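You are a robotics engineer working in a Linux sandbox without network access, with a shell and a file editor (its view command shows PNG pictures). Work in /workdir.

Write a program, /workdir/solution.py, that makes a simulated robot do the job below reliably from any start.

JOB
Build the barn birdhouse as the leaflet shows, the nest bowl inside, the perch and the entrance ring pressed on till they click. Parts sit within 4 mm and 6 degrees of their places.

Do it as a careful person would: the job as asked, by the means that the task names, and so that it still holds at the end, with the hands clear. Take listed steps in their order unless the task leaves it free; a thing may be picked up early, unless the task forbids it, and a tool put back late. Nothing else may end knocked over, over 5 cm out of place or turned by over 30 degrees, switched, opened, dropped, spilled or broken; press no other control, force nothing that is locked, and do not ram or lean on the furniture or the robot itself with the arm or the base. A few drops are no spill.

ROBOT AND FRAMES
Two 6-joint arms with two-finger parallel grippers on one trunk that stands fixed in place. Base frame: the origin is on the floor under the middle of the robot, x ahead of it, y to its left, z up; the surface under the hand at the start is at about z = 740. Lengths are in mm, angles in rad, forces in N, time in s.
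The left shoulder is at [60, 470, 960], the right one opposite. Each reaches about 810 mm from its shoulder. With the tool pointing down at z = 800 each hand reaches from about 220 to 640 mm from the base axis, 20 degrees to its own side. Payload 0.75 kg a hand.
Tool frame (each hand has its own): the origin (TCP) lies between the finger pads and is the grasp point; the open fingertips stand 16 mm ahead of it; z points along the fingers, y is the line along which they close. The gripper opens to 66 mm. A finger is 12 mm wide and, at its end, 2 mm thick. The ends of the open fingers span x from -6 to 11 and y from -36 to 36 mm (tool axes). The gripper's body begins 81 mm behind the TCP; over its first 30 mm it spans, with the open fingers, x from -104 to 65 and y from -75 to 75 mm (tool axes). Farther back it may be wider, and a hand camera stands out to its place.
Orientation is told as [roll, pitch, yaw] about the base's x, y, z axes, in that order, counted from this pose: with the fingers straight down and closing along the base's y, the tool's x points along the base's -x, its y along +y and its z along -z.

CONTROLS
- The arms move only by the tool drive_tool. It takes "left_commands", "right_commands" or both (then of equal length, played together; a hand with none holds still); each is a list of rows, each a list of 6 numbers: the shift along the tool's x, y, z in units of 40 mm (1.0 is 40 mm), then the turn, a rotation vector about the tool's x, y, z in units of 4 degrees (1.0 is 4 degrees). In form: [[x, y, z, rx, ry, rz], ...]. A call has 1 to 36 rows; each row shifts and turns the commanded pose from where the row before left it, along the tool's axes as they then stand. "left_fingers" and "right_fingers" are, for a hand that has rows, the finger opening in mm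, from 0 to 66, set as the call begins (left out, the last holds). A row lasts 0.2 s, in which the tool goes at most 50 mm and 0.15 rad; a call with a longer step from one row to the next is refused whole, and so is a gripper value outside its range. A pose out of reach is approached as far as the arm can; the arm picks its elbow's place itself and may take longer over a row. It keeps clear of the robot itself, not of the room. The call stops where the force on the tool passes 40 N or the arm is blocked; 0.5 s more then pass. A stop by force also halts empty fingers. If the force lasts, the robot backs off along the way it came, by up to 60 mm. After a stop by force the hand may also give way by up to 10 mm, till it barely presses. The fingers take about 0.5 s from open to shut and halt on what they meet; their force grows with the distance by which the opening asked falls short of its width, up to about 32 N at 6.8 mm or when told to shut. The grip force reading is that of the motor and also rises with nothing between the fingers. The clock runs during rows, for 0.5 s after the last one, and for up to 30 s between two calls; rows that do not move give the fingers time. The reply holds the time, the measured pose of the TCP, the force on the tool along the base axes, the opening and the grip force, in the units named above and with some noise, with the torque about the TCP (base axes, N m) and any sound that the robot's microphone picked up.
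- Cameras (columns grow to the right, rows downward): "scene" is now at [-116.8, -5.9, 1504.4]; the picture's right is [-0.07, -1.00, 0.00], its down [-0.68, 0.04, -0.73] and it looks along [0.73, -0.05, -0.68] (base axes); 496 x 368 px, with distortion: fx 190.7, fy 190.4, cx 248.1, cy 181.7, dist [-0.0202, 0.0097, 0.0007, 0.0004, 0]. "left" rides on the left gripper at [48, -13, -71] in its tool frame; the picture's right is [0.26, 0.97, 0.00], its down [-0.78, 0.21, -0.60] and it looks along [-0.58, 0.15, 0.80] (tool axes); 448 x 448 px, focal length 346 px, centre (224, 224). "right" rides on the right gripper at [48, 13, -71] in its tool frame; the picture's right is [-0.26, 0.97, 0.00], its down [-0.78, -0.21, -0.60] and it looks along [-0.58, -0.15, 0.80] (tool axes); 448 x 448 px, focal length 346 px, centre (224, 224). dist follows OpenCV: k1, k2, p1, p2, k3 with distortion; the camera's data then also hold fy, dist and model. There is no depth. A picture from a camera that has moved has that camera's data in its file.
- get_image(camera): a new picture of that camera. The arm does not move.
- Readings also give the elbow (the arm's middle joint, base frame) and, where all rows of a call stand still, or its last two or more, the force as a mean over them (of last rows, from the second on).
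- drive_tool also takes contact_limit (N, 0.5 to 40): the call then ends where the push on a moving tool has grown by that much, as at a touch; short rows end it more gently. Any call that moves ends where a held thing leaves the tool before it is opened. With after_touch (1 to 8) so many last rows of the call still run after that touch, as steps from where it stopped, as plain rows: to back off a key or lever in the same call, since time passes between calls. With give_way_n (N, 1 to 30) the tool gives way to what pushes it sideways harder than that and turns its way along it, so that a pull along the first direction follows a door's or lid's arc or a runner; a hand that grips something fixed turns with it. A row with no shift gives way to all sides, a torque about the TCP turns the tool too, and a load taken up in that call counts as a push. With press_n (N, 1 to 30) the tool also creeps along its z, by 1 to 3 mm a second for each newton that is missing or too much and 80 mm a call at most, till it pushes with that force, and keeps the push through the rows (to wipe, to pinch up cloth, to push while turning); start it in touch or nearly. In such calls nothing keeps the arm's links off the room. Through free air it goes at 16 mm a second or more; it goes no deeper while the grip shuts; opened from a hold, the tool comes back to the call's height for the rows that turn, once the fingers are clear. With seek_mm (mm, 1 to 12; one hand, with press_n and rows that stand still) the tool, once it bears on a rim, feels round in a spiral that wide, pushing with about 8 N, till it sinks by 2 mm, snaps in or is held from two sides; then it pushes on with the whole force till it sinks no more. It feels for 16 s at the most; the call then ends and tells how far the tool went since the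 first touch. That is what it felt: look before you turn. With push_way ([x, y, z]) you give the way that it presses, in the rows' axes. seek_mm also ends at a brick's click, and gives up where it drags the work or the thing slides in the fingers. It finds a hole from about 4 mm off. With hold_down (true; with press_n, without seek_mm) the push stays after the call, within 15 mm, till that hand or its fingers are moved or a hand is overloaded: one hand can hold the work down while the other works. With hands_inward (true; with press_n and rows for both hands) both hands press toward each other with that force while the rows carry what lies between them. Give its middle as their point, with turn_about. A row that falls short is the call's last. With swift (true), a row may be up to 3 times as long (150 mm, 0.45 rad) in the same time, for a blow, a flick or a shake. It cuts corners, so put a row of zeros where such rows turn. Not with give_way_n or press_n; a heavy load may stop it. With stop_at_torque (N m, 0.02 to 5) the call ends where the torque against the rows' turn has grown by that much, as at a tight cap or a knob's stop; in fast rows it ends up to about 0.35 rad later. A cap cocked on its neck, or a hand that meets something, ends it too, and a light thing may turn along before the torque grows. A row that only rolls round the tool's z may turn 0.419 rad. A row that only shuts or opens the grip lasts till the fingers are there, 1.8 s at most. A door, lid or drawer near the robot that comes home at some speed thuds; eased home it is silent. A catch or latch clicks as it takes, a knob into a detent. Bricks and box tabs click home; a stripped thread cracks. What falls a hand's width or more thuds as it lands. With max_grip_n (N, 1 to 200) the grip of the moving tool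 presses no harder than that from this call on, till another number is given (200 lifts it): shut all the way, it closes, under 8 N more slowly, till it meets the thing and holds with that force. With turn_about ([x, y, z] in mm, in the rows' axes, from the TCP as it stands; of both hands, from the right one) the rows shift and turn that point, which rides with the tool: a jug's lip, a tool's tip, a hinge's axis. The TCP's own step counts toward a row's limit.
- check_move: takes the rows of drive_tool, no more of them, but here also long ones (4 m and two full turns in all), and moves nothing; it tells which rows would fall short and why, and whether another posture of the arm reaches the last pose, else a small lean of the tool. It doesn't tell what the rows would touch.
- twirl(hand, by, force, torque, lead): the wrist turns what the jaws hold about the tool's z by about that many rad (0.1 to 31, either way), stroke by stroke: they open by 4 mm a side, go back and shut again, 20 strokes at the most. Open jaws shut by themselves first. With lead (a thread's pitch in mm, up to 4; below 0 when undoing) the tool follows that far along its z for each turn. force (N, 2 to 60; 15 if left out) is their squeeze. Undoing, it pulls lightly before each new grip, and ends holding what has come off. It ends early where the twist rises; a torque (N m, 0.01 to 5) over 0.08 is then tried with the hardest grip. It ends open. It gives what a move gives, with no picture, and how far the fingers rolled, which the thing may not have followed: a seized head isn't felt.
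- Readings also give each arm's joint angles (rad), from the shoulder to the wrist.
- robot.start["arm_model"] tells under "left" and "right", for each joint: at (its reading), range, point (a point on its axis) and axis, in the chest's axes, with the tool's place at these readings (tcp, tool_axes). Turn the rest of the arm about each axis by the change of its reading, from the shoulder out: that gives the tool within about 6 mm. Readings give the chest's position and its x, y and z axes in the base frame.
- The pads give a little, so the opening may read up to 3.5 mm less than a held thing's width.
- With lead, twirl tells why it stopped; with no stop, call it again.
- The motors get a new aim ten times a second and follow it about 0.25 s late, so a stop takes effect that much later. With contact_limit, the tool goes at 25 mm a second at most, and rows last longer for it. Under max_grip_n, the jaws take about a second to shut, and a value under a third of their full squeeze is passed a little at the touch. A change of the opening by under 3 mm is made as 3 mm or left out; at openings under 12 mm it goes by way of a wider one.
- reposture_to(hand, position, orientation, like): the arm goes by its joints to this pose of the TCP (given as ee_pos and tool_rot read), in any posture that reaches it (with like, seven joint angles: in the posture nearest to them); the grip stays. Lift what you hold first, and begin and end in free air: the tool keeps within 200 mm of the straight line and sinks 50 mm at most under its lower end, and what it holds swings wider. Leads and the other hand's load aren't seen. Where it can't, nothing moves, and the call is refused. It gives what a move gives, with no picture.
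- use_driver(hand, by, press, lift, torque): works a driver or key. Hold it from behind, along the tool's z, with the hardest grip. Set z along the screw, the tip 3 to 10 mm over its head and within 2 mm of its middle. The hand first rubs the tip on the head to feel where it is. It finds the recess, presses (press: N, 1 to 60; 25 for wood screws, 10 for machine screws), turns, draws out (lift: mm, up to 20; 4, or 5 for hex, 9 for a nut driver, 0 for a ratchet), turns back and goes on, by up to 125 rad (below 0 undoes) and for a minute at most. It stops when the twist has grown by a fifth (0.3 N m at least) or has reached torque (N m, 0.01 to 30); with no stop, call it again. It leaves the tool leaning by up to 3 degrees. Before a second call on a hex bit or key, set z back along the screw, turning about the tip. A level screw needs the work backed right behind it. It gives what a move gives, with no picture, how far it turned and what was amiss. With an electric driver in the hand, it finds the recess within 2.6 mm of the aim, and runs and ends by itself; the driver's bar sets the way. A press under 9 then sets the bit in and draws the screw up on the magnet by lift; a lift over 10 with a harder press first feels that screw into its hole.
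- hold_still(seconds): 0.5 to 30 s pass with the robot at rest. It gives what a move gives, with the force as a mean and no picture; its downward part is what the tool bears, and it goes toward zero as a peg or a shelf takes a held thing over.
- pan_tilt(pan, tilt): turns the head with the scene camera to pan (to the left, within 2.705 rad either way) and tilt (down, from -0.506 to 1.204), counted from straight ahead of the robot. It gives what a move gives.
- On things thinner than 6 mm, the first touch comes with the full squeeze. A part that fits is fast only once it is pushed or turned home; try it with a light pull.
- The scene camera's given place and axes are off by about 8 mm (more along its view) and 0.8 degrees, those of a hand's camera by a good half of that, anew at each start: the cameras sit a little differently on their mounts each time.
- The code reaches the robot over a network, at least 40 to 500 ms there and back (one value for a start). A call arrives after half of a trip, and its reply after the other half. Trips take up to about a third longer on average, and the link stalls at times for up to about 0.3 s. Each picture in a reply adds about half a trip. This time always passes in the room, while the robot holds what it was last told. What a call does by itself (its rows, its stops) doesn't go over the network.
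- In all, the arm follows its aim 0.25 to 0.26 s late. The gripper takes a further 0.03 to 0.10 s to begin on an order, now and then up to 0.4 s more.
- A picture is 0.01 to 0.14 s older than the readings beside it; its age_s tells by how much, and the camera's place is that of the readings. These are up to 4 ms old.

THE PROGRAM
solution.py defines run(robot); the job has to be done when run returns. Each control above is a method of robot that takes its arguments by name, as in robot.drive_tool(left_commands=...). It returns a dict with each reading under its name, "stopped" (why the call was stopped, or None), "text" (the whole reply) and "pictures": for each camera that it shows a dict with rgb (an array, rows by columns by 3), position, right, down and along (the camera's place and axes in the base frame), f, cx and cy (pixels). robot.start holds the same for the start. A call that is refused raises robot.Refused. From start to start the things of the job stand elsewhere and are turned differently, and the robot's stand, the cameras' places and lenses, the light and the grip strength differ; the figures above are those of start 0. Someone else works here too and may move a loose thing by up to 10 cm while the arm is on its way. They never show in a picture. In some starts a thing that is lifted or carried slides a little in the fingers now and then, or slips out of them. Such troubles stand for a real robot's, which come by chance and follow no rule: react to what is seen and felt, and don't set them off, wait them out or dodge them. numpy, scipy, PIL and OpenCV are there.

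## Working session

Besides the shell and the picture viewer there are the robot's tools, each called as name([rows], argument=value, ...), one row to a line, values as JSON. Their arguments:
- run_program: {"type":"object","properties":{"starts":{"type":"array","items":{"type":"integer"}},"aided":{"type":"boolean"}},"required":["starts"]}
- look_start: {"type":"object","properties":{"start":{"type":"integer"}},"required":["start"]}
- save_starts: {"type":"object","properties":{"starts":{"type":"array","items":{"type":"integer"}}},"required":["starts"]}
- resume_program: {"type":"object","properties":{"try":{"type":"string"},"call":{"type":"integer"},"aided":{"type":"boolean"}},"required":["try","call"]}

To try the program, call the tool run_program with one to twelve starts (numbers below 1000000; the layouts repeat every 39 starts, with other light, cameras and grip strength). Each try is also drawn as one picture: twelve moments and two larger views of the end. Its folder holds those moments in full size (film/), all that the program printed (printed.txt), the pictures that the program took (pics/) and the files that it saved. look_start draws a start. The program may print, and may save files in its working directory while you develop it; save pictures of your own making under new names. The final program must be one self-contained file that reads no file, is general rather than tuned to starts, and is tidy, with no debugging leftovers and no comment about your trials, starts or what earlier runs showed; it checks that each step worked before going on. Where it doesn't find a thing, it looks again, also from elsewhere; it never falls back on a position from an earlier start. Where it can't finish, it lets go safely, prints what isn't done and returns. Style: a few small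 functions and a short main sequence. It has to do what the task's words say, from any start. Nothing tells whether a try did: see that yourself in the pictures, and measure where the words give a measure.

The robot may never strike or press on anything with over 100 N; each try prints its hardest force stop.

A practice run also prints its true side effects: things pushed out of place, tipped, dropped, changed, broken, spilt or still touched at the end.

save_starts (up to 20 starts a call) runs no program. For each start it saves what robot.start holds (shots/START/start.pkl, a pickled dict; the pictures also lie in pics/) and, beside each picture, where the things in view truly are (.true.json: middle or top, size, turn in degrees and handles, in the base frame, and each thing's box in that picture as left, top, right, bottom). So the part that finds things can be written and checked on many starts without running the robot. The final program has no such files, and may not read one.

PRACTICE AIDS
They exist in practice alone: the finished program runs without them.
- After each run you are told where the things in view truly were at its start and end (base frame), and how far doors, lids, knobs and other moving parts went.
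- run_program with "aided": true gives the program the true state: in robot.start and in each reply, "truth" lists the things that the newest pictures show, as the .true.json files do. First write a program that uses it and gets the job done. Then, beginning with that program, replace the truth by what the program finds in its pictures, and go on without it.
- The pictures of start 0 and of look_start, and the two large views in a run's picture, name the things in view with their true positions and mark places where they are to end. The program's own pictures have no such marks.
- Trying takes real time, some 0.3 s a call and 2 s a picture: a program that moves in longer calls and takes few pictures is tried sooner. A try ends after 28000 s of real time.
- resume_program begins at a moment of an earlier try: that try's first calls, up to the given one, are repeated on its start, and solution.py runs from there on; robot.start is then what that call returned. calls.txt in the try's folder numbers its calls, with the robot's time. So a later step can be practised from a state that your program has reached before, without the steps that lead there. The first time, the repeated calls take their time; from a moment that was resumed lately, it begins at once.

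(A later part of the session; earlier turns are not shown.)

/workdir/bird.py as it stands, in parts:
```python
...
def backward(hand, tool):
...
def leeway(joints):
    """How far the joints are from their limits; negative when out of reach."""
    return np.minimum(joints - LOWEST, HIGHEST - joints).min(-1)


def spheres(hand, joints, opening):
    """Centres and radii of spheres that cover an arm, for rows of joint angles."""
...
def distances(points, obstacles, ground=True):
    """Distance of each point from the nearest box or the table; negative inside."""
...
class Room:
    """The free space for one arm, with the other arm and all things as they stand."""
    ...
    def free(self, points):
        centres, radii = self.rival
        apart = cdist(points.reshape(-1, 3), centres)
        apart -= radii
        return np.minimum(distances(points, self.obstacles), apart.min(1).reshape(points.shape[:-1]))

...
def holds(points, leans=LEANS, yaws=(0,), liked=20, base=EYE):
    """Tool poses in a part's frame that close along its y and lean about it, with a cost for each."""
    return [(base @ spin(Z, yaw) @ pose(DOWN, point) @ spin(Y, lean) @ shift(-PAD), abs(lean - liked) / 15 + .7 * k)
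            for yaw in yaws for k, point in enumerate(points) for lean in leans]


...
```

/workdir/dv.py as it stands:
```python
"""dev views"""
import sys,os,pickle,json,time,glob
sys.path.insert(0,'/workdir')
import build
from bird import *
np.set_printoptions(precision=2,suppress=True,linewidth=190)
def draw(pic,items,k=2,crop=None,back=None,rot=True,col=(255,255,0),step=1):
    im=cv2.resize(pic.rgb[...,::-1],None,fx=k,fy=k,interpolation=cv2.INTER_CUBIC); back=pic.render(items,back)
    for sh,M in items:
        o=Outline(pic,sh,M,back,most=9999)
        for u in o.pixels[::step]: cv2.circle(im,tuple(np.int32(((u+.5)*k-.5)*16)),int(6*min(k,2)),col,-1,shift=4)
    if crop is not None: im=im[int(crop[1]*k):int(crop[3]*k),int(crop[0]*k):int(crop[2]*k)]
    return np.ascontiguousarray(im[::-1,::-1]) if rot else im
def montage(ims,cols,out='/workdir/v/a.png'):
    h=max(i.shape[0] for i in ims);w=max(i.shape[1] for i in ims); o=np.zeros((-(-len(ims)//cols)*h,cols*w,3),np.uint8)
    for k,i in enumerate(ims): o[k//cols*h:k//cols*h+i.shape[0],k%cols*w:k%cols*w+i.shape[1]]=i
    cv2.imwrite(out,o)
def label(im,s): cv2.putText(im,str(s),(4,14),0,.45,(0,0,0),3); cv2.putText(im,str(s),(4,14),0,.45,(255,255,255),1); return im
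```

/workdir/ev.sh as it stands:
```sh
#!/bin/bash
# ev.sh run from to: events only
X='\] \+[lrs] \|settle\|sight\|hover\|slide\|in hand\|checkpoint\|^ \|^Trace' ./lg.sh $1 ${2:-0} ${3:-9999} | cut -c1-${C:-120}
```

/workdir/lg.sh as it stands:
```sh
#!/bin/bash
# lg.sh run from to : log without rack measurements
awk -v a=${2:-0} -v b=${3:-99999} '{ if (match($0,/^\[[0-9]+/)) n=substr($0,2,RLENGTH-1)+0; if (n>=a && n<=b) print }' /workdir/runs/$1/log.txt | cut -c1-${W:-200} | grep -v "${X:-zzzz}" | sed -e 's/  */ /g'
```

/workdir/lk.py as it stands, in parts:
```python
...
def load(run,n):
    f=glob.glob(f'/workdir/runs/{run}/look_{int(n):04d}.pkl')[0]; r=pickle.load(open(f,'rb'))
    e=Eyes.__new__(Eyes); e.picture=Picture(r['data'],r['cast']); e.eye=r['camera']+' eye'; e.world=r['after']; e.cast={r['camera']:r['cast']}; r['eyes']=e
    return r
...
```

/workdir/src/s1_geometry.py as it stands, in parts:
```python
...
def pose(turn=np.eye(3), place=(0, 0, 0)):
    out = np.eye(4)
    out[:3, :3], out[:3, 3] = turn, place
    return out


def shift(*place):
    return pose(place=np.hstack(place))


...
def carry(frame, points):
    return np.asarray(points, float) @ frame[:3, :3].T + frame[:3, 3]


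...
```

run_program(starts=[39,40,42,44,48,51,53,57,59,67,71,75])

```text
start 39: the program ran to its end; ended at 791 s after 380 calls; force stops 0; side effects: none; picture: runs/029_start39/film.png
truly, at the start (base frame, mm): birdhouse floor middle [460.0, -33.0, 759.0], turned -103.0 degrees; nest bowl middle [372.0, -174.0, 763.0], turned 97.0 degrees; front gable middle [575.0, 160.0, 820.0], turned -90.0 degrees; flower gable middle [580.0, 305.0, 820.0], turned -90.0 degrees; window wall middle [480.0, 302.0, 804.0], turned -90.0 degrees; roof panel middle [580.0, -275.0, 783.0], turned -170.0 degrees; window wall middle [480.0, 158.0, 804.0], turned -90.0 degrees; roof panel middle [510.0, -275.0, 783.0], turned -170.0 degrees; ridge beam middle [334.0, 244.0, 765.0], turned -87.0 degrees; wooden cupola middle [340.0, 365.0, 763.0], turned -139.0 degrees; cupola roof middle [284.0, 101.0, 758.0], turned 177.0 degrees; rooster vane middle [425.0, -222.0, 772.0], turned -90.0 degrees; entrance ring middle [313.0, -350.0, 752.0], turned 109.0 degrees; wooden perch middle [385.0, -387.0, 752.0], turned -8.0 degrees; birdhouse project board middle [450.0, -20.0, 749.0], turned -90.0 degrees
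truly, at the end (base frame, mm): birdhouse floor middle [356.0, 11.0, 759.0], turned 1.0 degrees; nest bowl middle [356.0, 20.0, 775.0], turned -42.0 degrees; front gable middle [357.0, -38.0, 833.0], turned 1.0 degrees; flower gable middle [354.0, 75.0, 833.0], turned 1.0 degrees; window wall middle [410.0, 22.0, 817.0], turned -89.0 degrees; roof panel middle [580.0, -275.0, 783.0], turned -2.0 degrees; window wall middle [302.0, 20.0, 817.0], turned -89.0 degrees; roof panel middle [510.0, -275.0, 783.0], turned -2.0 degrees; ridge beam middle [334.0, 244.0, 765.0], turned -87.0 degrees; wooden cupola middle [340.0, 365.0, 763.0], turned -140.0 degrees; cupola roof middle [311.0, 157.0, 758.0], turned 179.0 degrees; rooster vane middle [425.0, -221.0, 772.0], turned -90.0 degrees; entrance ring middle [315.0, -349.0, 752.0], turned 105.0 degrees; wooden perch middle [358.0, -55.0, 818.0], turned 1.0 degrees
ring: there is no room to press the ring on
ring: there is no room to press the ring on
ring: there is no room to press the ring on
ring: there is no room to press the ring on
FAILED Trouble('there is no room to press the ring on')

start 40: the program ran to its end; ended at 717 s after 343 calls; force stops 0; side effects: none; picture: runs/029_start40/film.png
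truly, at the start (base frame, mm): birdhouse floor middle [391.0, -113.0, 759.0], turned -89.0 degrees; nest bowl middle [360.0, -252.0, 763.0], turned -179.0 degrees; front gable middle [577.0, 55.0, 820.0], turned -89.0 degrees; flower gable middle [580.0, 200.0, 820.0], turned -89.0 degrees; window wall middle [480.0, 196.0, 804.0], turned -89.0 degrees; roof panel middle [586.0, -380.0, 783.0], turned -91.0 degrees; window wall middle [481.0, 52.0, 804.0], turned -89.0 degrees; roof panel middle [516.0, -380.0, 783.0], turned -91.0 degrees; ridge beam middle [345.0, 137.0, 765.0], turned -93.0 degrees; wooden cupola middle [407.0, 204.0, 763.0], turned -10.0 degrees; cupola roof middle [299.0, 193.0, 758.0], turned 134.0 degrees; rooster vane middle [430.0, -328.0, 772.0], turned -89.0 degrees; entrance ring middle [320.0, -333.0, 752.0], turned 151.0 degrees; wooden perch middle [477.0, -453.0, 752.0], turned 133.0 degrees; birdhouse project board middle [453.0, -126.0, 749.0], turned -89.0 degrees; birdhouse leaflet middle [772.0, -97.0, 873.0], turned -82.0 degrees
truly, at the end (base frame, mm): birdhouse floor middle [356.0, 2.0, 759.0], turned 0.0 degrees; nest bowl middle [356.0, 12.0, 775.0], turned 63.0 degrees; front gable middle [356.0, -47.0, 833.0], turned 0.0 degrees; flower gable middle [356.0, 66.0, 833.0], turned 0.0 degrees; window wall middle [410.0, 12.0, 817.0], turned -90.0 degrees; roof panel middle [586.0, -380.0, 783.0], turned -14.0 degrees; window wall middle [302.0, 12.0, 817.0], turned -90.0 degrees; roof panel middle [516.0, -380.0, 783.0], turned -14.0 degrees; ridge beam middle [345.0, 137.0, 765.0], turned -93.0 degrees; wooden cupola middle [407.0, 204.0, 763.0], turned -10.0 degrees; cupola roof middle [299.0, 193.0, 758.0],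 turned 134.0 degrees; rooster vane middle [430.0, -328.0, 772.0], turned -89.0 degrees; entrance ring middle [322.0, -332.0, 752.0], turned 152.0 degrees; wooden perch middle [356.0, -65.0, 818.0], turned 0.0 degrees
ring: there is no room to press the ring on
ring: there is no room to press the ring on
ring: there is no room to press the ring on
ring: there is no room to press the ring on
FAILED Trouble('there is no room to press the ring on')

start 42: the program ran to its end; ended at 805 s after 331 calls; force stops 0; side effects: none; picture: runs/029_start42/film.png
truly, at the start (base frame, mm): birdhouse floor middle [394.0, -40.0, 759.0], turned -171.0 degrees; nest bowl middle [648.0, -60.0, 763.0], turned -109.0 degrees; front gable middle [625.0, 160.0, 820.0], turned -90.0 degrees; flower gable middle [630.0, 305.0, 820.0], turned -90.0 degrees; window wall middle [530.0, 302.0, 804.0], turned -90.0 degrees; roof panel middle [630.0, -275.0, 783.0], turned -22.0 degrees; window wall middle [530.0, 158.0, 804.0], turned -90.0 degrees; roof panel middle [560.0, -275.0, 783.0], turned -22.0 degrees; ridge beam middle [438.0, 161.0, 765.0], turned 22.0 degrees; cupola roof middle [422.0, 281.0, 758.0], turned -93.0 degrees; rooster vane middle [475.0, -221.0, 772.0], turned -90.0 degrees; entrance ring middle [481.0, -305.0, 752.0], turned -138.0 degrees; birdhouse project board middle [500.0, -20.0, 749.0], turned -90.0 degrees
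truly, at the end (base frame, mm): birdhouse floor middle [402.0, -2.0, 759.0], turned 1.0 degrees; nest bowl middle [403.0, 9.0, 775.0], turned -163.0 degrees; front gable middle [402.0, -50.0, 833.0], turned 0.0 degrees; flower gable middle [402.0, 63.0, 833.0], turned 1.0 degrees; window wall middle [456.0, 9.0, 817.0], turned -89.0 degrees; roof panel middle [630.0, -275.0, 783.0], turned 0.0 degrees; window wall middle [348.0, 8.0, 817.0], turned -89.0 degrees; roof panel middle [560.0, -274.0, 783.0], turned 0.0 degrees; ridge beam middle [420.0, 181.0, 765.0], turned 30.0 degrees; wooden cupola middle [591.0, 314.0, 763.0], turned 113.0 degrees; cupola roof middle [422.0, 281.0, 758.0], turned -93.0 degrees; rooster vane middle [475.0, -221.0, 772.0], turned -90.0 degrees; entrance ring middle [481.0, -305.0, 752.0], turned -138.0 degrees
perch: there is no room to press the perch on
perch: there is no room to press the perch on
perch: there is no room to press the perch on
perch: there is no room to press the perch on
FAILED Trouble('there is no room to press the perch on')

start 44: the program ran to its end; ended at 953 s after 494 calls; force stops 0; side effects: none; picture: runs/029_start44/film.png
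truly, at the start (base frame, mm): birdhouse floor middle [567.0, -2.0, 759.0], turned -96.0 degrees; nest bowl middle [407.0, -119.0, 763.0], turned -98.0 degrees; front gable middle [621.0, 208.0, 820.0], turned -89.0 degrees; flower gable middle [622.0, 353.0, 820.0], turned -89.0 degrees; window wall middle [522.0, 348.0, 804.0], turned -89.0 degrees; roof panel middle [635.0, -227.0, 783.0], turned -175.0 degrees; window wall middle [525.0, 204.0, 804.0], turned -89.0 degrees; roof panel middle [565.0, -228.0, 783.0], turned -175.0 degrees; ridge beam middle [446.0, 204.0, 765.0], turned 137.0 degrees; wooden cupola middle [373.0, 384.0, 763.0], turned -115.0 degrees; cupola roof middle [328.0, -64.0, 758.0], turned -103.0 degrees; rooster vane middle [478.0, -177.0, 772.0], turned -89.0 degrees; entrance ring middle [329.0, -132.0, 751.0], turned -160.0 degrees; wooden perch middle [535.0, -312.0, 752.0], turned 80.0 degrees; birdhouse project board middle [499.0, 25.0, 749.0], turned -89.0 degrees
truly, at the end (base frame, mm): birdhouse floor middle [404.0, -7.0, 759.0], turned -1.0 degrees; nest bowl middle [404.0, 2.0, 775.0], turned -130.0 degrees; front gable middle [403.0, -56.0, 833.0], turned -1.0 degrees; flower gable middle [404.0, 57.0, 833.0], turned -1.0 degrees; window wall middle [458.0, 3.0, 817.0], turned -91.0 degrees; roof panel middle [635.0, -227.0, 783.0], turned 9.0 degrees; window wall middle [350.0, 4.0, 817.0], turned -91.0 degrees; roof panel middle [565.0, -228.0, 783.0], turned 9.0 degrees; ridge beam middle [446.0, 204.0, 765.0], turned 137.0 degrees; wooden cupola middle [373.0, 384.0, 763.0], turned -115.0 degrees; cupola roof middle [364.0, -224.0, 758.0], turned -89.0 degrees; rooster vane middle [479.0, -176.0, 772.0], turned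 -89.0 degrees; entrance ring middle [424.0, -223.0, 752.0], turned -160.0 degrees; wooden perch middle [403.0, -75.0, 817.0], turned -2.0 degrees
floor: the way to the floor is blocked
floor: the way to the floor is blocked
perch: there is no room to press the perch on
perch: there is no room to press the perch on
perch: there is no room to press the perch on
perch: there is no room to press the perch on
FAILED Trouble('there is no room to press the perch on')

start 48: the program ran to its end; ended at 738 s after 353 calls; force stops 0; side effects: none; picture: runs/029_start48/film.png
truly, at the start (base frame, mm): birdhouse floor middle [422.0, -124.0, 759.0], turned -55.0 degrees; nest bowl middle [603.0, -155.0, 763.0], turned -115.0 degrees; front gable middle [625.0, 60.0, 820.0], turned -90.0 degrees; flower gable middle [630.0, 205.0, 820.0], turned -90.0 degrees; window wall middle [530.0, 202.0, 804.0], turned -90.0 degrees; roof panel middle [630.0, -375.0, 783.0], turned -59.0 degrees; window wall middle [530.0, 58.0, 804.0], turned -90.0 degrees; roof panel middle [560.0, -375.0, 783.0], turned -59.0 degrees; ridge beam middle [440.0, 130.0, 765.0], turned 0.0 degrees; wooden cupola middle [426.0, 320.0, 757.0], turned 20.0 degrees; cupola roof middle [323.0, 68.0, 757.0], turned -36.0 degrees; rooster vane middle [475.0, -322.0, 772.0], turned -90.0 degrees; entrance ring middle [354.0, -351.0, 752.0], turned -24.0 degrees; wooden perch middle [432.0, -483.0, 752.0], turned -105.0 degrees; birdhouse project board middle [500.0, -120.0, 749.0], turned -90.0 degrees
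truly, at the end (base frame, mm): birdhouse floor middle [384.0, -4.0, 759.0], turned 1.0 degrees; nest bowl middle [385.0, 6.0, 775.0], turned -28.0 degrees; front gable middle [385.0, -53.0, 833.0], turned 1.0 degrees; flower gable middle [383.0, 60.0, 833.0], turned 1.0 degrees; window wall middle [438.0, 7.0, 817.0], turned -89.0 degrees; roof panel middle [625.0, -367.0, 783.0], turned -11.0 degrees; window wall middle [330.0, 5.0, 817.0], turned -89.0 degrees; roof panel middle [554.0, -369.0, 783.0], turned -11.0 degrees; ridge beam middle [416.0, 181.0, 765.0], turned 1.0 degrees; wooden cupola middle [426.0, 320.0, 757.0], turned 20.0 degrees; cupola roof middle [341.0, 128.0, 758.0], turned 2.0 degrees; rooster vane middle [468.0, -318.0, 772.0], turned -88.0 degrees; entrance ring middle [375.0, -344.0, 752.0], turned -36.0 degrees; wooden perch middle [385.0, -72.0, 817.0], turned 2.0 degrees
perch: the right arm can't go straight there
perch: the right arm can't go straight there
perch: the right arm can't go straight there
perch: the right arm can't go straight there
FAILED Trouble("the right arm can't go straight there")

start 51: the program ran to its end; ended at 781 s after 355 calls; force stops 1, the hardest at 40 N; side effects: none; picture: runs/029_start51/film.png
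truly, at the start (base frame, mm): birdhouse floor middle [530.0, -36.0, 759.0], turned -167.0 degrees; nest bowl middle [389.0, 55.0, 763.0], turned -97.0 degrees; front gable middle [622.0, 159.0, 820.0], turned -90.0 degrees; flower gable middle [626.0, 304.0, 820.0], turned -90.0 degrees; window wall middle [526.0, 301.0, 804.0], turned -90.0 degrees; roof panel middle [628.0, -276.0, 783.0], turned -173.0 degrees; window wall middle [526.0, 157.0, 804.0], turned -90.0 degrees; roof panel middle [558.0, -276.0, 783.0], turned -173.0 degrees; ridge beam middle [434.0, 177.0, 765.0], turned -123.0 degrees; wooden cupola middle [356.0, 362.0, 763.0], turned -103.0 degrees; cupola roof middle [365.0, -81.0, 758.0], turned -47.0 degrees; rooster vane middle [473.0, -223.0, 772.0], turned -90.0 degrees; entrance ring middle [357.0, -300.0, 752.0], turned -161.0 degrees; birdhouse project board middle [497.0, -21.0, 749.0], turned -90.0 degrees
truly, at the end (base frame, mm): birdhouse floor middle [400.0, -4.0, 759.0], turned -1.0 degrees; nest bowl middle [401.0, 7.0, 775.0], turned 155.0 degrees; front gable middle [399.0, -52.0, 833.0], turned -1.0 degrees; flower gable middle [402.0, 60.0, 833.0], turned -1.0 degrees; window wall middle [454.0, 6.0, 817.0], turned -91.0 degrees; roof panel middle [628.0, -276.0, 783.0], turned 1.0 degrees; window wall middle [346.0, 8.0, 817.0], turned -91.0 degrees; roof panel middle [558.0, -276.0, 783.0], turned 1.0 degrees; ridge beam middle [434.0, 177.0, 765.0], turned -123.0 degrees; wooden cupola middle [356.0, 362.0, 763.0], turned -103.0 degrees; cupola roof middle [379.0, -144.0, 758.0], turned 120.0 degrees; rooster vane middle [473.0, -223.0, 772.0], turned -90.0 degrees; entrance ring middle [357.0, -300.0, 752.0],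 turned -161.0 degrees; wooden perch middle [611.0, -371.0, 753.0], turned -153.0 degrees
floor: the right arm was stopped
flower gable: the way to the flower gable is blocked
perch: the perch is out of reach
perch: the perch is out of reach
perch: the perch is out of reach
perch: the perch is out of reach
FAILED Trouble('the perch is out of reach')

start 53: the program ran to its end; ended at 302 s after 99 calls; force stops 2, the hardest at 40 N; side effects: none; picture: runs/029_start53/film.png
truly, at the start (base frame, mm): birdhouse floor middle [597.0, -29.0, 759.0], turned 178.0 degrees; nest bowl middle [392.0, -149.0, 763.0], turned 136.0 degrees; front gable middle [625.0, 210.0, 820.0], turned -90.0 degrees; flower gable middle [630.0, 355.0, 820.0], turned -90.0 degrees; window wall middle [530.0, 352.0, 804.0], turned -90.0 degrees; roof panel middle [630.0, -225.0, 783.0], turned -180.0 degrees; window wall middle [530.0, 208.0, 804.0], turned -90.0 degrees; roof panel middle [560.0, -225.0, 783.0], turned -180.0 degrees; ridge beam middle [297.0, 290.0, 747.0], turned 176.0 degrees; wooden cupola middle [386.0, 373.0, 763.0], turned -104.0 degrees; rooster vane middle [475.0, -172.0, 772.0], turned -90.0 degrees; entrance ring middle [361.0, -303.0, 752.0], turned 1.0 degrees; wooden perch middle [459.0, -316.0, 752.0], turned 2.0 degrees; birdhouse project board middle [500.0, 30.0, 749.0], turned -90.0 degrees
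truly, at the end (base frame, mm): birdhouse floor middle [598.0, -30.0, 759.0], turned 177.0 degrees; nest bowl middle [392.0, -149.0, 763.0], turned 136.0 degrees; front gable middle [625.0, 210.0, 820.0], turned -90.0 degrees; flower gable middle [630.0, 355.0, 820.0], turned -90.0 degrees; window wall middle [530.0, 352.0, 804.0], turned -90.0 degrees; roof panel middle [630.0, -225.0, 783.0], turned -180.0 degrees; window wall middle [530.0, 208.0, 804.0], turned -90.0 degrees; roof panel middle [560.0, -225.0, 783.0], turned -180.0 degrees; ridge beam middle [297.0, 290.0, 747.0], turned 176.0 degrees; wooden cupola middle [386.0, 373.0, 763.0], turned -104.0 degrees; cupola roof middle [668.0, 383.0, 758.0], turned 4.0 degrees; rooster vane middle [475.0, -172.0, 772.0], turned -90.0 degrees; entrance ring middle [361.0, -303.0, 752.0], turned 1.0 degrees; wooden perch middle [459.0, -316.0, 753.0], turned 2.0 degrees
floor: the way to the floor is blocked
floor: the right arm is held up
/workdir/bird.py:772: RuntimeWarning: divide by zero encountered in scalar divide
  count = 1 + int(np.abs((second - first) * LEVERS.clip(300)).max() / mm)
FAILED OverflowError('cannot convert float infinity to integer')

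start 57: the program ran to its end; ended at 1056 s after 433 calls; force stops 0; side effects: none; picture: runs/029_start57/film.png
truly, at the start (base frame, mm): birdhouse floor middle [404.0, -129.0, 759.0], turned 89.0 degrees; nest bowl middle [561.0, -225.0, 763.0], turned 56.0 degrees; front gable middle [574.0, 50.0, 820.0], turned -90.0 degrees; flower gable middle [578.0, 195.0, 820.0], turned -90.0 degrees; window wall middle [478.0, 192.0, 804.0], turned -90.0 degrees; roof panel middle [578.0, -385.0, 783.0], turned -159.0 degrees; window wall middle [478.0, 48.0, 804.0], turned -90.0 degrees; roof panel middle [508.0, -385.0, 783.0], turned -159.0 degrees; ridge beam middle [426.0, 93.0, 765.0], turned 17.0 degrees; wooden cupola middle [533.0, 257.0, 763.0], turned -119.0 degrees; cupola roof middle [627.0, 143.0, 757.0], turned 33.0 degrees; rooster vane middle [423.0, -331.0, 772.0], turned -90.0 degrees; entrance ring middle [271.0, -183.0, 751.0], turned -80.0 degrees; birdhouse project board middle [448.0, -130.0, 749.0], turned -90.0 degrees
truly, at the end (base frame, mm): birdhouse floor middle [350.0, -3.0, 759.0], turned -1.0 degrees; nest bowl middle [350.0, 8.0, 775.0], turned 84.0 degrees; front gable middle [349.0, -52.0, 833.0], turned -1.0 degrees; flower gable middle [351.0, 61.0, 833.0], turned -1.0 degrees; window wall middle [404.0, 7.0, 817.0], turned -91.0 degrees; roof panel middle [579.0, -384.0, 783.0], turned -16.0 degrees; window wall middle [296.0, 8.0, 817.0], turned -91.0 degrees; roof panel middle [509.0, -384.0, 783.0], turned -16.0 degrees; ridge beam middle [398.0, 142.0, 765.0], turned 60.0 degrees; wooden cupola middle [534.0, 258.0, 763.0], turned -119.0 degrees; cupola roof middle [628.0, 143.0, 757.0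], turned 32.0 degrees; rooster vane middle [424.0, -331.0, 772.0], turned -90.0 degrees; entrance ring middle [270.0, -183.0, 750.0], turned -78.0 degrees; wooden perch middle [349.0, -69.0, 818.0], turned -1.0 degrees
ring: there is no room to press the ring on
ring: there is no room to press the ring on
ring: there is no room to press the ring on
ring: there is no room to press the ring on
FAILED Trouble('there is no room to press the ring on')

start 59: the program ran to its end; ended at 435 s after 165 calls; force stops 5, the hardest at 40 N; side effects: none; picture: runs/029_start59/film.png
truly, at the start (base frame, mm): birdhouse floor middle [544.0, 14.0, 759.0], turned -91.0 degrees; nest bowl middle [390.0, -130.0, 763.0], turned -90.0 degrees; front gable middle [625.0, 210.0, 820.0], turned -90.0 degrees; flower gable middle [630.0, 355.0, 820.0], turned -90.0 degrees; window wall middle [530.0, 352.0, 804.0], turned -90.0 degrees; roof panel middle [630.0, -225.0, 783.0], turned -174.0 degrees; window wall middle [530.0, 208.0, 804.0], turned -90.0 degrees; roof panel middle [560.0, -225.0, 783.0], turned -174.0 degrees; ridge beam middle [377.0, 171.0, 765.0], turned -87.0 degrees; wooden cupola middle [479.0, 394.0, 763.0], turned 178.0 degrees; cupola roof middle [383.0, 281.0, 758.0], turned 85.0 degrees; rooster vane middle [475.0, -172.0, 772.0], turned -90.0 degrees; entrance ring middle [358.0, -319.0, 752.0], turned -35.0 degrees; wooden perch middle [475.0, -375.0, 751.0], turned -17.0 degrees; birdhouse project board middle [500.0, 30.0, 749.0], turned -90.0 degrees
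truly, at the end (base frame, mm): birdhouse floor middle [400.0, 2.0, 759.0], turned 0.0 degrees; nest bowl middle [400.0, 12.0, 775.0], turned 142.0 degrees; front gable middle [626.0, 210.0, 820.0], turned -90.0 degrees; flower gable middle [630.0, 355.0, 820.0], turned -90.0 degrees; window wall middle [454.0, 11.0, 817.0], turned -90.0 degrees; roof panel middle [630.0, -225.0, 783.0], turned -4.0 degrees; window wall middle [476.0, 269.0, 757.0], turned -153.0 degrees; roof panel middle [560.0, -225.0, 783.0], turned -4.0 degrees; ridge beam middle [377.0, 171.0, 765.0], turned -87.0 degrees; wooden cupola middle [479.0, 394.0, 763.0], turned 178.0 degrees; cupola roof middle [383.0, 281.0, 758.0], turned 85.0 degrees; rooster vane middle [475.0, -171.0, 772.0], turned -90.0 degrees; entrance ring middle [358.0, -319.0, 752.0], turned -35.0 degrees; wooden perch middle [475.0, -375.0, 751.0], turned -18.0 degrees
floor: the left arm is held up
floor: the left arm is held up
near wall: the near wall is not where it was
near wall: the near wall is not where it was
near wall: the near wall is not where it was
near wall: the near wall is not where it was
FAILED Lost('the near wall is not where it was')

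start 67: the program ran to its end; ended at 763 s after 369 calls; force stops 0; side effects: none; picture: runs/029_start67/film.png
truly, at the start (base frame, mm): birdhouse floor middle [479.0, -102.0, 759.0], turned -17.0 degrees; nest bowl middle [336.0, -235.0, 763.0], turned -91.0 degrees; front gable middle [575.0, 102.0, 820.0], turned -91.0 degrees; flower gable middle [581.0, 247.0, 820.0], turned -91.0 degrees; window wall middle [481.0, 245.0, 804.0], turned -91.0 degrees; roof panel middle [575.0, -333.0, 783.0], turned -175.0 degrees; window wall middle [480.0, 101.0, 804.0], turned -91.0 degrees; roof panel middle [505.0, -332.0, 783.0], turned -175.0 degrees; ridge beam middle [426.0, 198.0, 765.0], turned -24.0 degrees; wooden cupola middle [363.0, 320.0, 763.0], turned 12.0 degrees; cupola roof middle [291.0, 44.0, 758.0], turned 128.0 degrees; rooster vane middle [420.0, -278.0, 772.0], turned -91.0 degrees; entrance ring middle [348.0, -349.0, 752.0], turned -60.0 degrees; wooden perch middle [336.0, -450.0, 752.0], turned -94.0 degrees; birdhouse project board middle [448.0, -77.0, 749.0], turned -91.0 degrees
truly, at the end (base frame, mm): birdhouse floor middle [349.0, -15.0, 759.0], turned -2.0 degrees; nest bowl middle [349.0, -5.0, 775.0], turned 138.0 degrees; front gable middle [347.0, -64.0, 833.0], turned -2.0 degrees; flower gable middle [351.0, 49.0, 833.0], turned -2.0 degrees; window wall middle [403.0, -7.0, 817.0], turned -92.0 degrees; roof panel middle [575.0, -333.0, 783.0], turned -7.0 degrees; window wall middle [295.0, -3.0, 817.0], turned -92.0 degrees; roof panel middle [505.0, -332.0, 783.0], turned -7.0 degrees; ridge beam middle [426.0, 198.0, 765.0], turned -24.0 degrees; wooden cupola middle [363.0, 320.0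, 763.0], turned 12.0 degrees; cupola roof middle [312.0, 123.0, 758.0], turned 90.0 degrees; rooster vane middle [420.0, -278.0, 772.0], turned -91.0 degrees; entrance ring middle [348.0, -349.0, 752.0], turned -60.0 degrees; wooden perch middle [344.0, -83.0, 779.0], turned -2.0 degrees
floor: the fingers missed the hat
floor: the fingers missed the hat
bowl: the bowl is not where it was
perch: the perch did not click
perch: the floor is not where it was
FAILED Trouble('the floor is not in sight')

start 71: the program ran to its end; ended at 942 s after 477 calls; force stops 0; side effects: none; picture: runs/029_start71/film.png
truly, at the start (base frame, mm): birdhouse floor middle [479.0, -115.0, 759.0], turned 12.0 degrees; nest bowl middle [460.0, -277.0, 763.0], turned 116.0 degrees; front gable middle [668.0, 56.0, 820.0], turned -89.0 degrees; flower gable middle [670.0, 201.0, 820.0], turned -89.0 degrees; window wall middle [570.0, 197.0, 804.0], turned -89.0 degrees; roof panel middle [679.0, -379.0, 783.0], turned -103.0 degrees; window wall middle [572.0, 53.0, 804.0], turned -89.0 degrees; roof panel middle [609.0, -380.0, 783.0], turned -103.0 degrees; ridge beam middle [480.0, 155.0, 765.0], turned -164.0 degrees; cupola roof middle [393.0, 279.0, 757.0], turned 125.0 degrees; rooster vane middle [523.0, -328.0, 772.0], turned -89.0 degrees; entrance ring middle [474.0, -356.0, 752.0], turned 6.0 degrees; wooden perch middle [509.0, -528.0, 752.0], turned 5.0 degrees; birdhouse project board middle [545.0, -126.0, 749.0], turned -89.0 degrees
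truly, at the end (base frame, mm): birdhouse floor middle [384.0, 16.0, 759.0], turned 10.0 degrees; nest bowl middle [383.0, 25.0, 775.0], turned -135.0 degrees; front gable middle [393.0, -32.0, 833.0], turned 10.0 degrees; flower gable middle [373.0, 79.0, 833.0], turned 10.0 degrees; window wall middle [436.0, 36.0, 817.0], turned -80.0 degrees; roof panel middle [664.0, -352.0, 783.0], turned -143.0 degrees; window wall middle [329.0, 16.0, 817.0], turned -80.0 degrees; roof panel middle [594.0, -361.0, 783.0], turned -143.0 degrees; ridge beam middle [400.0, 147.0, 765.0], turned -113.0 degrees; wooden cupola middle [532.0, 216.0, 763.0], turned -2.0 degrees; cupola roof middle [353.0, 216.0, 758.0], turned 158.0 degrees; rooster vane middle [502.0, -320.0, 772.0], turned -82.0 degrees; entrance ring middle [457.0, -354.0, 752.0], turned 13.0 degrees; wooden perch middle [514.0, -517.0, 752.0], turned 3.0 degrees
perch: the perch is not where it was
perch: the perch is not where it was
perch: the perch is not where it was
perch: the perch is not where it was
FAILED Lost('the perch is not where it was')

start 75: the program ran to its end; ended at 1075 s after 462 calls; force stops 0; side effects: none; picture: runs/029_start75/film.png
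truly, at the start (base frame, mm): birdhouse floor middle [566.0, -283.0, 759.0], turned 6.0 degrees; nest bowl middle [426.0, -156.0, 763.0], turned 158.0 degrees; front gable middle [626.0, -45.0, 820.0], turned -90.0 degrees; flower gable middle [631.0, 100.0, 820.0], turned -90.0 degrees; window wall middle [531.0, 97.0, 804.0], turned -90.0 degrees; roof panel middle [630.0, -480.0, 783.0], turned -178.0 degrees; window wall middle [531.0, -47.0, 804.0], turned -90.0 degrees; roof panel middle [560.0, -480.0, 783.0], turned -178.0 degrees; ridge beam middle [475.0, -9.0, 765.0], turned -165.0 degrees; wooden cupola middle [448.0, 183.0, 762.0], turned 27.0 degrees; cupola roof middle [339.0, 38.0, 758.0], turned 92.0 degrees; rooster vane middle [475.0, -426.0, 772.0], turned -90.0 degrees; entrance ring middle [334.0, -263.0, 752.0], turned 51.0 degrees; wooden perch middle [393.0, -604.0, 752.0], turned -87.0 degrees; birdhouse project board middle [500.0, -225.0, 749.0], turned -90.0 degrees
truly, at the end (base frame, mm): birdhouse floor middle [343.0, -4.0, 759.0], turned 5.0 degrees; nest bowl middle [343.0, 6.0, 775.0], turned 42.0 degrees; front gable middle [348.0, -53.0, 833.0], turned 5.0 degrees; flower gable middle [338.0, 59.0, 833.0], turned 5.0 degrees; window wall middle [396.0, 11.0, 817.0], turned -85.0 degrees; roof panel middle [615.0, -461.0, 783.0], turned -148.0 degrees; window wall middle [289.0, 1.0, 817.0], turned -85.0 degrees; roof panel middle [545.0, -467.0, 783.0], turned -148.0 degrees; ridge beam middle [508.0, -113.0, 765.0], turned -86.0 degrees; wooden cupola middle [392.0, 196.0, 761.0], turned -43.0 degrees; cupola roof middle [311.0, -129.0, 758.0], turned -89.0 degrees; rooster vane middle [455.0, -421.0, 772.0], turned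 -85.0 degrees; entrance ring middle [349.0, -278.0, 752.0], turned 41.0 degrees; wooden perch middle [350.0, -70.0, 818.0], turned 5.0 degrees; birdhouse project board middle [461.0, -218.0, 749.0], turned -85.0 degrees
ring: there is no room to press the ring on
ring: there is no room to press the ring on
ring: there is no room to press the ring on
ring: there is no room to press the ring on
FAILED Trouble('there is no room to press the ring on')
```

```bash
cd /workdir; awk 'NR%6==1' mem.log | head -20
cat > t9.py <<'E'
from lk import *
for run,name,hands in (('029_start39','ring',['left']),('029_start40','ring',['left']),('029_start42','perch',HANDS),('029_start44','perch',HANDS)):
    n=[int(l[1:].split()[0]) for l in open(f'runs/{run}/log.txt') if 'no room' in l and l[0]=='['][0]
    n=max(int(f[-8:-4]) for f in glob.glob(f'runs/{run}/look_*') if int(f[-8:-4])<=n)
    w=load(run,n)['after']; point,short,opening,leans=PINCHES[name]
    print(run,n,'holder',w.pose('right','floor')[:3,[0,2,3]].T.round(2).tolist(),w.opening)
    for hand in hands:
      for g,c in holds([(0,0,0)],leans[::2],base=shift(point)):
        g=g@shift(0,0,-short); T=w.pose('floor')@g; j=backward(hand,[T@shift(0,0,-b) for b in range(0,61,10)])
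        room=Room(w,hand,[name]+GABLES[1:]*(name=='perch'),PARK[OTHER[hand]] if len(hands)>1 else None)
        cc,r=spheres(hand,j,opening); v=room.free(cc)-r; k=np.unravel_index(v.argmin(),v.shape)
        print('  ',hand,g[:3,2].round(2),f"lee {leeway(j).min():.2f} clr {v[k]:.1f} back{k[0]} r{r[k[1]]} at {carry(inv(T@shift(0,0,-10*k[0])),cc[k]).round()} floor {carry(inv(w.pose('floor')),cc[k]).round()} box {distances(cc[k][None],room.obstacles)[0]-r[k[1]]:.1f}")
E
python t9.py
```

```text
029_start39 331 holder [[-0.25, 0.37, 0.9], [0.09, 0.93, -0.36], [0.11, -78.13, 89.46]] {'left': 38.4, 'right': 45.6}
   left [-0.34  0.   -0.94] lee -0.47 clr -2.8 back0 r0.0 at [15.  7. 17.] floor [ -6. -54. 105.] box -2.8
   left [-0.5   0.   -0.87] lee -0.47 clr -1.9 back0 r0.0 at [46. 11.  6.] floor [-24. -50. 131.] box -1.9
   left [-0.64  0.   -0.77] lee -0.47 clr -3.7 back2 r0.0 at [ 19. 115.  12.] floor [ 13.  54. 128.] box -3.7
   left [-0.77  0.   -0.64] lee -0.47 clr -9.3 back0 r22.0 at [ 25.  11. -33.] floor [ 35. -50. 146.] box -9.3
029_start40 297 holder [[-0.26, 0.36, 0.9], [0.09, 0.93, -0.35], [0.1, -76.4, 88.47]] {'left': 38.2, 'right': 46.7}
   left [-0.34  0.   -0.94] lee -0.47 clr -3.5 back0 r0.0 at [18. 11. 19.] floor [-10. -50. 105.] box -3.5
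   left [-0.5   0.   -0.87] lee -0.47 clr -1.9 back1 r0.0 at [15. 11. -2.] floor [ 12. -50. 131.] box -1.9
   left [-0.64  0.   -0.77] lee -0.47 clr -2.7 back1 r0.0 at [ 20. 115.  12.] floor [  6.  54. 121.] box -2.7
   left [-0.77  0.   -0.64] lee -0.47 clr -9.4 back0 r22.0 at [ 28. 113. -29.] floor [ 30.  52. 146.] box -9.4
029_start42 330 holder [[-0.32, -0.74, -0.6], [-0.33, 0.68, -0.66], [20.62, -121.22, 83.13]] {'left': 38.5, 'right': 37.4}
   left [-0.26  0.   -0.97] lee -0.47 clr -12.5 back0 r22.0 at [ 24. 116. -71.] floor [  3.  43. 137.] box -12.5
   right [-0.26  0.   -0.97] lee -0.11 clr 4.2 back0 r0.0 at [-25.  40. -52.] floor [ 46. -33. 105.] box 4.2
029_start44 493 holder [[0.01, 0.86, 0.5], [0.02, 0.5, -0.86], [-0.98, -121.64, 91.56]] {'left': 38.3, 'right': 37.6}
   left [-0.26  0.   -0.97] lee -0.47 clr -11.8 back0 r22.0 at [ 27. 117. -70.] floor [  0.  44. 137.] box -11.8
   right [-0.26  0.   -0.97] lee -0.19 clr 4.4 back0 r0.0 at [-25.  40. -52.] floor [ 46. -33. 105.] box 4.4awk: fatal: cannot open file `mem.log' for reading: No such file or directory
```

```bash
cd /workdir; for s in 51 53 59; do echo == $s; C=150 ./ev.sh 029_start$s 0 9999 | grep -v 'off \|Traceback' | sed -e 's/time: .*//' | head -40; done
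```

```text
== 51
[58 205s] plan floor left -16.2 z [ 0. 0.17 -0.98]
[58 205s] relay bowl left 11.1041198347833 [392.5 257.61 745.23]
[67 228s] gripped bowl 51.8 [-0.25 -0.82 0.06 0.09 0.15 0.14]
[74 240s] set down [-0.47 -0.69 0.85 0.04 0.01 0.09]
[77 244s] plan floor left -16.2 z [ 0. 0.17 -0.98]
[77 244s] relay hat right 11.263663716507255 [ 375.96 -142.55 746.44]
[87 263s] gripped hat 25.1 [ 0.74 0.34 0.73 -0.41 -0.08 0.34]
[94 278s] set down [ 0.16 1.89 0.55 0.71 -0.14 -0.75]
[97 282s] plan floor left -16.2 z [ 0. 0.17 -0.98]
[97 282s] relay floor right 8.69533993400791 [394.61 7.69 772.14]
[106 296s] entered [ 0.07 -1.3 -3.34 0.48 -0.16 0.11]
[107 297s] gripped floor 26.9 [-0.82 -0.49 -2.12 0.31 -0.16 0.11]
[110 303s] !! drive_tool stopped in row 6 (right hand): the arm was blocked; the commanded pose is now the measured one None 
[118 338s] set down [-1.06 -0.86 -0.52 -0.4 0.01 -0.22]
[119 338s] !! drive_tool stopped in row 2 (right hand): the force on the tool passed its limit at 40 N (the readings are from after the stop); the com
[119 338s] TROUBLE the right arm was stopped
[119 338s] plan floor left 10.6 z [-0. -0.5 -0.87]
[130 364s] entered [-0.3 1.91 -2.76 -0.52 0.2 0.26]
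[131 365s] gripped floor 27.0 [ 1.84 -0.07 -0.73 -0.22 0.21 -0.24]
[139 389s] set down [-0.2 -1.61 -0.24 -0.04 0.02 -0.15]
[142 393s] plan bowl left 10.3 z [ 0.32 0.12 -0.94]
[150 409s] gripped bowl 51.8 [-0.28 -0.54 -0.55 -0.07 -0.06 -0.2 ]
[166 434s] plan far wall left 10.7 z [ 0.64 -0. -0.77]
[173 446s] gripped far wall 6.9 [ 0.79 -0.15 1.09 -0.21 0.24 -0.08]
[206 497s] plan near wall left 10.7 z [ 0.64 -0. -0.77]
[217 518s] gripped near wall 6.9 [ 0.83 -0.3 0.58 0.19 0.01 0.17]
[240 551s] plan flower gable left 8.2 z [ 0.64 -0. -0.77]
[249 570s] TROUBLE the way to the flower gable is blocked
[249 570s] plan flower gable left 6.9 z [ 0.34 -0. -0.94]
[259 585s] gripped flower gable 7.3 [ 0.24 0.63 -0.53 0.29 0.01 0.08]
[288 633s] plan front gable left 5.9 z [ 0.77 -0. -0.64]
[301 667s] gripped front gable 7.3 [-0.4 0.54 -0.07 -0.26 0.08 0.07]
[353 764s] orient perch -0.7944081660091862 2.978818 3.895609
[353 764s] plan perch right -0.5 z [ 0.76 0.2 -0.62]
[353 764s] TROUBLE the perch is out of reach
[353 764s] plan perch right -0.5 z [ 0.76 0.2 -0.62]
[353 764s] TROUBLE the perch is out of reach
[353 764s] plan perch right -0.5 z [ 0.76 0.2 -0.62]
[353 764s] TROUBLE the perch is out of reach
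[353 764s] plan perch right -0.5 z [ 0.76 0.2 -0.62]
== 53
[60 211s] plan floor right -16.5 z [-0.17 0. -0.98]
[60 211s] relay floor right 3.9924572752753273 [395.7 10.44 771.48]
[69 239s] entered [ 0.55 -1.81 -3.59 0.11 0.19 -0.02]
[71 242s] TROUBLE the way to the floor is blocked
[71 242s] plan floor right -16.5 z [-0.17 0. -0.98]
[71 242s] relay floor right 2.35688811489219 [415.67 10.58 771.38]
[81 264s] entered [-0.62 0.71 -2.15 0.04 0.02 0.28]
[82 266s] gripped floor 27.0 [-1.11 0.14 -1.57 0.26 0.01 0.28]
[85 271s] !! drive_tool stopped in row 7 (right hand): the force on the tool passed its limit at 40 N (the readings are from after the stop); the comm
[86 274s] !! drive_tool stopped in row 11 (right hand): the arm was blocked; the commanded pose is now the measured one None 
[87 279s] !! drive_tool stopped in row 21 (right hand): the force on the tool passed its limit at 40 N (the readings are from after the stop); the com
[87 279s] TROUBLE the right arm is held up
OverflowError: cannot convert float infinity to integer

[94 289s] set down [-2.1 -0.92 0.21 -0.35 0.53 0.14]
== 59
[40 148s] plan floor left 6.4 z [ 0.57 0. -0.82]
[48 166s] entered [ 1.05 2.09 -2.15 -0.25 -0.01 0.19]
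[49 167s] gripped floor 26.9 [-0.45 1.01 -0.97 -0.17 -0.12 0.47]
[52 173s] !! drive_tool stopped in row 8 (left hand): the arm was blocked; the commanded pose is now the measured one None 
[53 176s] !! drive_tool stopped in row 10 (left hand): the force on the tool passed its limit at 40 N (the readings are from after the stop); the comm
[54 181s] !! drive_tool stopped in row 16 (left hand): the force on the tool passed its limit at 40 N (the readings are from after the stop); the comm
[54 181s] TROUBLE the left arm is held up
[55 183s] !! drive_tool stopped in row 6 (left hand): the force on the tool passed its limit at 40 N (the readings are from after the stop); the comma
[56 186s] !! drive_tool stopped in row 10 (left hand): the force on the tool passed its limit at 40 N (the readings are from after the stop); the comm
[57 190s] !! drive_tool stopped in row 16 (left hand): the arm was blocked; the commanded pose is now the measured one None 
[57 190s] TROUBLE the left arm is held up
[58 193s] !! drive_tool stopped in row 9 (left hand): the force on the tool passed its limit at 40 N (the readings are from after the stop); the comma
[66 224s] set down [-0.97 0.77 -1.04 0.02 0.15 -0.16]
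[69 228s] plan bowl right 10.5 z [-0.38 0.32 -0.87]
[79 252s] gripped bowl 51.0 [ 0.23 0.12 0.68 -0.15 -0.05 0.04]
[101 291s] plan far wall left 10.7 z [ 0.64 -0. -0.77]
[112 316s] gripped far wall 7.0 [ 0.58 0.35 0.25 -0.42 0.4 0.11]
[140 358s] plan near wall left 10.7 z [ 0.64 -0. -0.77]
[143 367s] TROUBLE the near wall is not where it was
[150 388s] TROUBLE the near wall is not where it was
[157 408s] TROUBLE the near wall is not where it was
[164 428s] TROUBLE the near wall is not where it was
bird.Lost: the near wall is not where it was
```

```bash
cd /workdir; for a in "59 47 66" "53 80 88" "51 105 121"; do set -- $a; echo == $1; awk -v a=$2 -v b=$3 '$1>=a && $1<=b' runs/029_start$1/moves.txt | sed -e 's/drive_tool//' -e 's/  */ /g' | cut -c1-140; done; ./lg.sh 029_start59 49 66 | grep -v '!!\|settle' | cut -c1-120; grep -h '!!' runs/029_start59/log.txt | head -2 | cut -c1-420
```

```text
== 59
47 163.8 left 5 [520.3 25.3 796.7] F [ 7. -4. 2.] w 40.0 q [-0.622, 1.201, 0.752, -0.644, 0.895, 1.255]
48 165.7 left 6 [522.3 17.9 783.6] F [-10. 9. 4.] w 39.8 q [-0.631, 1.247, 0.707, -0.643, 0.882, 1.246]
49 167.1 left 4 [521.2 16. 783.5] F [ 3. -2. 1.] w 26.9 q [-0.634, 1.248, 0.704, -0.645, 0.882, 1.249]
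50 169.9 left 11 [513.3 21.1 788.2] F [ 11. -7. -12.] w 26.9 q [-0.636, 1.234, 0.701, -0.603, 0.943, 1.187]
52 172.9 left 36 [503.4 26.3 817.2] F [ 3. -2. -3.] w 26.9 q [-0.637, 1.23, 0.588, -0.535, 1.149, 1.037]
53 176.4 left 36 [493.9 32.2 805.2] F [-4. 2. -3.] w 26.9 q [-0.637, 1.231, 0.621, -0.536, 1.162, 1.028]
54 180.7 left 36 [478.2 39. 810.1] F [-14. 10. -3.] w 26.9 q [-0.645, 1.221, 0.615, -0.511, 1.255, 0.949]
55 182.7 left 36 [477.6 39.1 809.3] F [-13. 10. -3.] w 26.9 q [-0.643, 1.221, 0.621, -0.522, 1.253, 0.961]
56 185.8 left 36 [477.1 38.6 809.5] F [-0. 2. 0.] w 26.9 q [-0.643, 1.216, 0.631, -0.526, 1.244, 0.967]
57 189.8 left 36 [472.4 39.7 811.9] F [-10. 7. -3.] w 26.9 q [-0.646, 1.191, 0.673, -0.533, 1.23, 0.975]
58 192.8 left 36 [455.3 41.3 813.8] F [-3. 2. -3.] w 26.9 q [-0.675, 1.192, 0.647, -0.471, 1.315, 0.82]
59 200.8 left 36 [515. 69.5 840.8] F [ 10. -10. -8.] w 26.9 q [-0.795, 1.085, 0.728, 0.248, 1.119, 0.053]
60 208.7 left 36 [478. 19.8 852.9] F [ 4. -6. -4.] w 26.9 q [-0.971, 1.046, 0.837, 0.566, 1.01, -0.771]
61 216.1 left 34 [391.3 -23.5 816.8] F [ 4. -5. -3.] w 26.9 q [-1.141, 1.051, 0.956, 0.628, 0.952, -1.477]
63 219.7 left 12 [394.8 -29.5 795. ] F [-10. 17. -4.] w 26.9 q [-1.021, 1.26, 0.515, 0.129, 1.289, -1.082]
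64 220.7 left 2 [397.1 -27.5 790.5] F [-6. 10. -2.] w 26.9 q [-1.02, 1.283, 0.485, 0.141, 1.311, -1.088]
65 222.3 left 5 [396.1 -26.5 787.2] F [ 6. -12. 5.] w 26.9 q [-1.021, 1.28, 0.503, 0.142, 1.298, -1.091]
66 224.0 left 5 [398.8 -29.7 786.4] F [ 3. -7. 13.] w 26.9 q [-1.019, 1.299, 0.467, 0.139, 1.307, -1.084]
== 53
80 262.7 right 5 [581.4 -72.7 793. ] F [2. 2. 2.] w 39.9 q [0.781, 1.256, 0.644, -0.576, 0.898, 1.083]
81 264.4 right 6 [591. -72.9 781.8] F [ -9. -10. 4.] w 39.9 q [0.768, 1.308, 0.58, -0.565, 0.897, 1.065]
82 265.8 right 4 [591.7 -73.5 781.6] F [-5. -4. -2.] w 27.0 q [0.768, 1.312, 0.572, -0.566, 0.903, 1.064]
83 268.6 right 11 [584.6 -80.3 785.8] F [ 22. 22. -13.] w 27.0 q [0.767, 1.296, 0.573, -0.532, 0.965, 1.014]
85 270.9 right 36 [584.3 -80.7 786.1] F [-8. -9. -1.] w 27.0 q [0.766, 1.293, 0.579, -0.531, 0.963, 1.011]
86 273.7 right 36 [584.7 -81.8 788.5] F [-4. -4. -1.] w 27.0 q [0.766, 1.286, 0.586, -0.537, 0.962, 1.001]
87 278.6 right 36 [576.3 -92.6 793.3] F [-8. -9. -1.] w 27.0 q [0.759, 1.271, 0.579, -0.49, 1.049, 0.915]
88 280.3 right 5 [573.2 -98.7 801.8] F [10. 9. -9.] w 27.0 q [0.759, 1.256, 0.577, -0.492, 1.098, 0.883]
== 51
105 294.2 right 5 [499. -64.7 787.7] F [5. 3. 0.] w 39.8 q [0.574, 1.156, 0.854, 0.644, 1.017, -1.591]
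106 296.0 right 6 [498.5 -56.3 777.3] F [-10. -8. 4.] w 39.8 q [0.588, 1.184, 0.836, 0.648, 0.99, -1.586]
107 297.4 right 4 [497.4 -55.1 776.8] F [-3. -1. 1.] w 26.9 q [0.591, 1.187, 0.833, 0.648, 0.992, -1.583]
108 300.2 right 10 [490.7 -58.8 796. ] F [ 0. -0. -10.] w 26.9 q [0.594, 1.152, 0.825, 0.608, 1.066, -1.513]
110 302.8 right 36 [489.7 -61.3 795.1] F [-3. -3. -2.] w 26.9 q [0.594, 1.146, 0.836, 0.599, 1.064, -1.497]
111 311.1 right 36 [468.3 -37.1 846.3] F [-6. -6. -6.] w 26.9 q [0.726, 1.026, 0.829, 0.304, 1.08, -0.852]
112 318.9 right 36 [434.6 -12.4 842.9] F [-3. -5. -5.] w 26.9 q [0.914, 1.03, 0.808, -0.097, 1.105, 0.059]
113 326.7 right 36 [407.2 23.3 867.6] F [-3. -4. -4.] w 26.9 q [1.101, 1.032, 0.79, -0.497, 1.126, 0.972]
114 332.1 right 24 [391.1 43.8 825.7] F [ 0. 0. -1.] w 26.9 q [1.181, 1.11, 0.842, -0.709, 1.023, 1.445]
116 334.1 right 6 [392.6 43.3 786.6] F [ -5. -12. -1.] w 26.9 q [1.179, 1.183, 0.836, -0.738, 0.975, 1.491]
117 335.7 right 5 [391.5 44.9 790.7] F [-0. -0. -2.] w 26.9 q [1.18, 1.182, 0.821, -0.723, 0.992, 1.483]
118 337.7 right 7 [392.9 44.5 783.6] F [-6. -7. 6.] w 26.9 q [1.178, 1.192, 0.828, -0.734, 0.972, 1.493]
119 338.5 right 4 [394. 44.1 784.2] F [-0. 2. 0.] w 33.3 q [1.177, 1.191, 0.829, -0.739, 0.971, 1.496]
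120 345.4 right 30 [ 260. -429.7 1059.8] F [5. 2. 3.] w 32.3 q [0.218, -0.46, 1.96, -0.02, 1.437, -0.061]
121 353.3 left 36 [365.5 34.8 813.4] F [-3. 7. 1.] w 39.8 q [-1.125, 0.862, 1.323, 0.655, 0.808, 1.595]
[49 167s] gripped floor 26.9 [-0.45 1.01 -0.97 -0.17 -0.12 0.47]
[51 170s] l floor: ok q0.52 f0.45 n213 s2.7 d2.5/1.7
[51 170s] in hand floor 26.9 [-0.09 2.26 1.18 -0.64 -1.58 -0.11]
[54 181s] TROUBLE the left arm is held up
[57 190s] TROUBLE the left arm is held up
[62 216s] l floor: ok q0.48 f0.64 n232 s5.0 d5.5/25.1 x1
[66 224s] set down [-0.97 0.77 -1.04 0.02 0.15 -0.16]
[52 173s]   !! drive_tool stopped in row 8 (left hand): the arm was blocked; the commanded pose is now the measured one None time: 172.9 | left_ee_pos: [503.4, 26.3, 817.2] | left_tool_rot: [-0.171, -0.508, -1.45] | left_ft_force: [3.2, -2.2, -2.6] | left_moment: [-0.02, 0.08, 0.0] | left_gripper_width: 26.9 | left_gripper_force: 28.9 | left_joint angles: [0.637, 1.035, 0.0, 0.78, 0.534, 1.152, -
[53 176s]   !! drive_tool stopped in row 10 (left hand): the force on the tool passed its limit at 40 N (the readings are from after the stop); the commanded pose is now the measured one None time: 176.4 | left_ee_pos: [493.9, 32.2, 805.2] | left_tool_rot: [-0.216, -0.476, -1.427] | left_ft_force: [-4.4, 2.1, -2.8] | left_moment: [-0.09, -0.08, 0.02] | left_gripper_width: 26.9 | left_gripper_force: 29.3 | left_joint 
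```

View /workdir/runs/029_start59/film.png

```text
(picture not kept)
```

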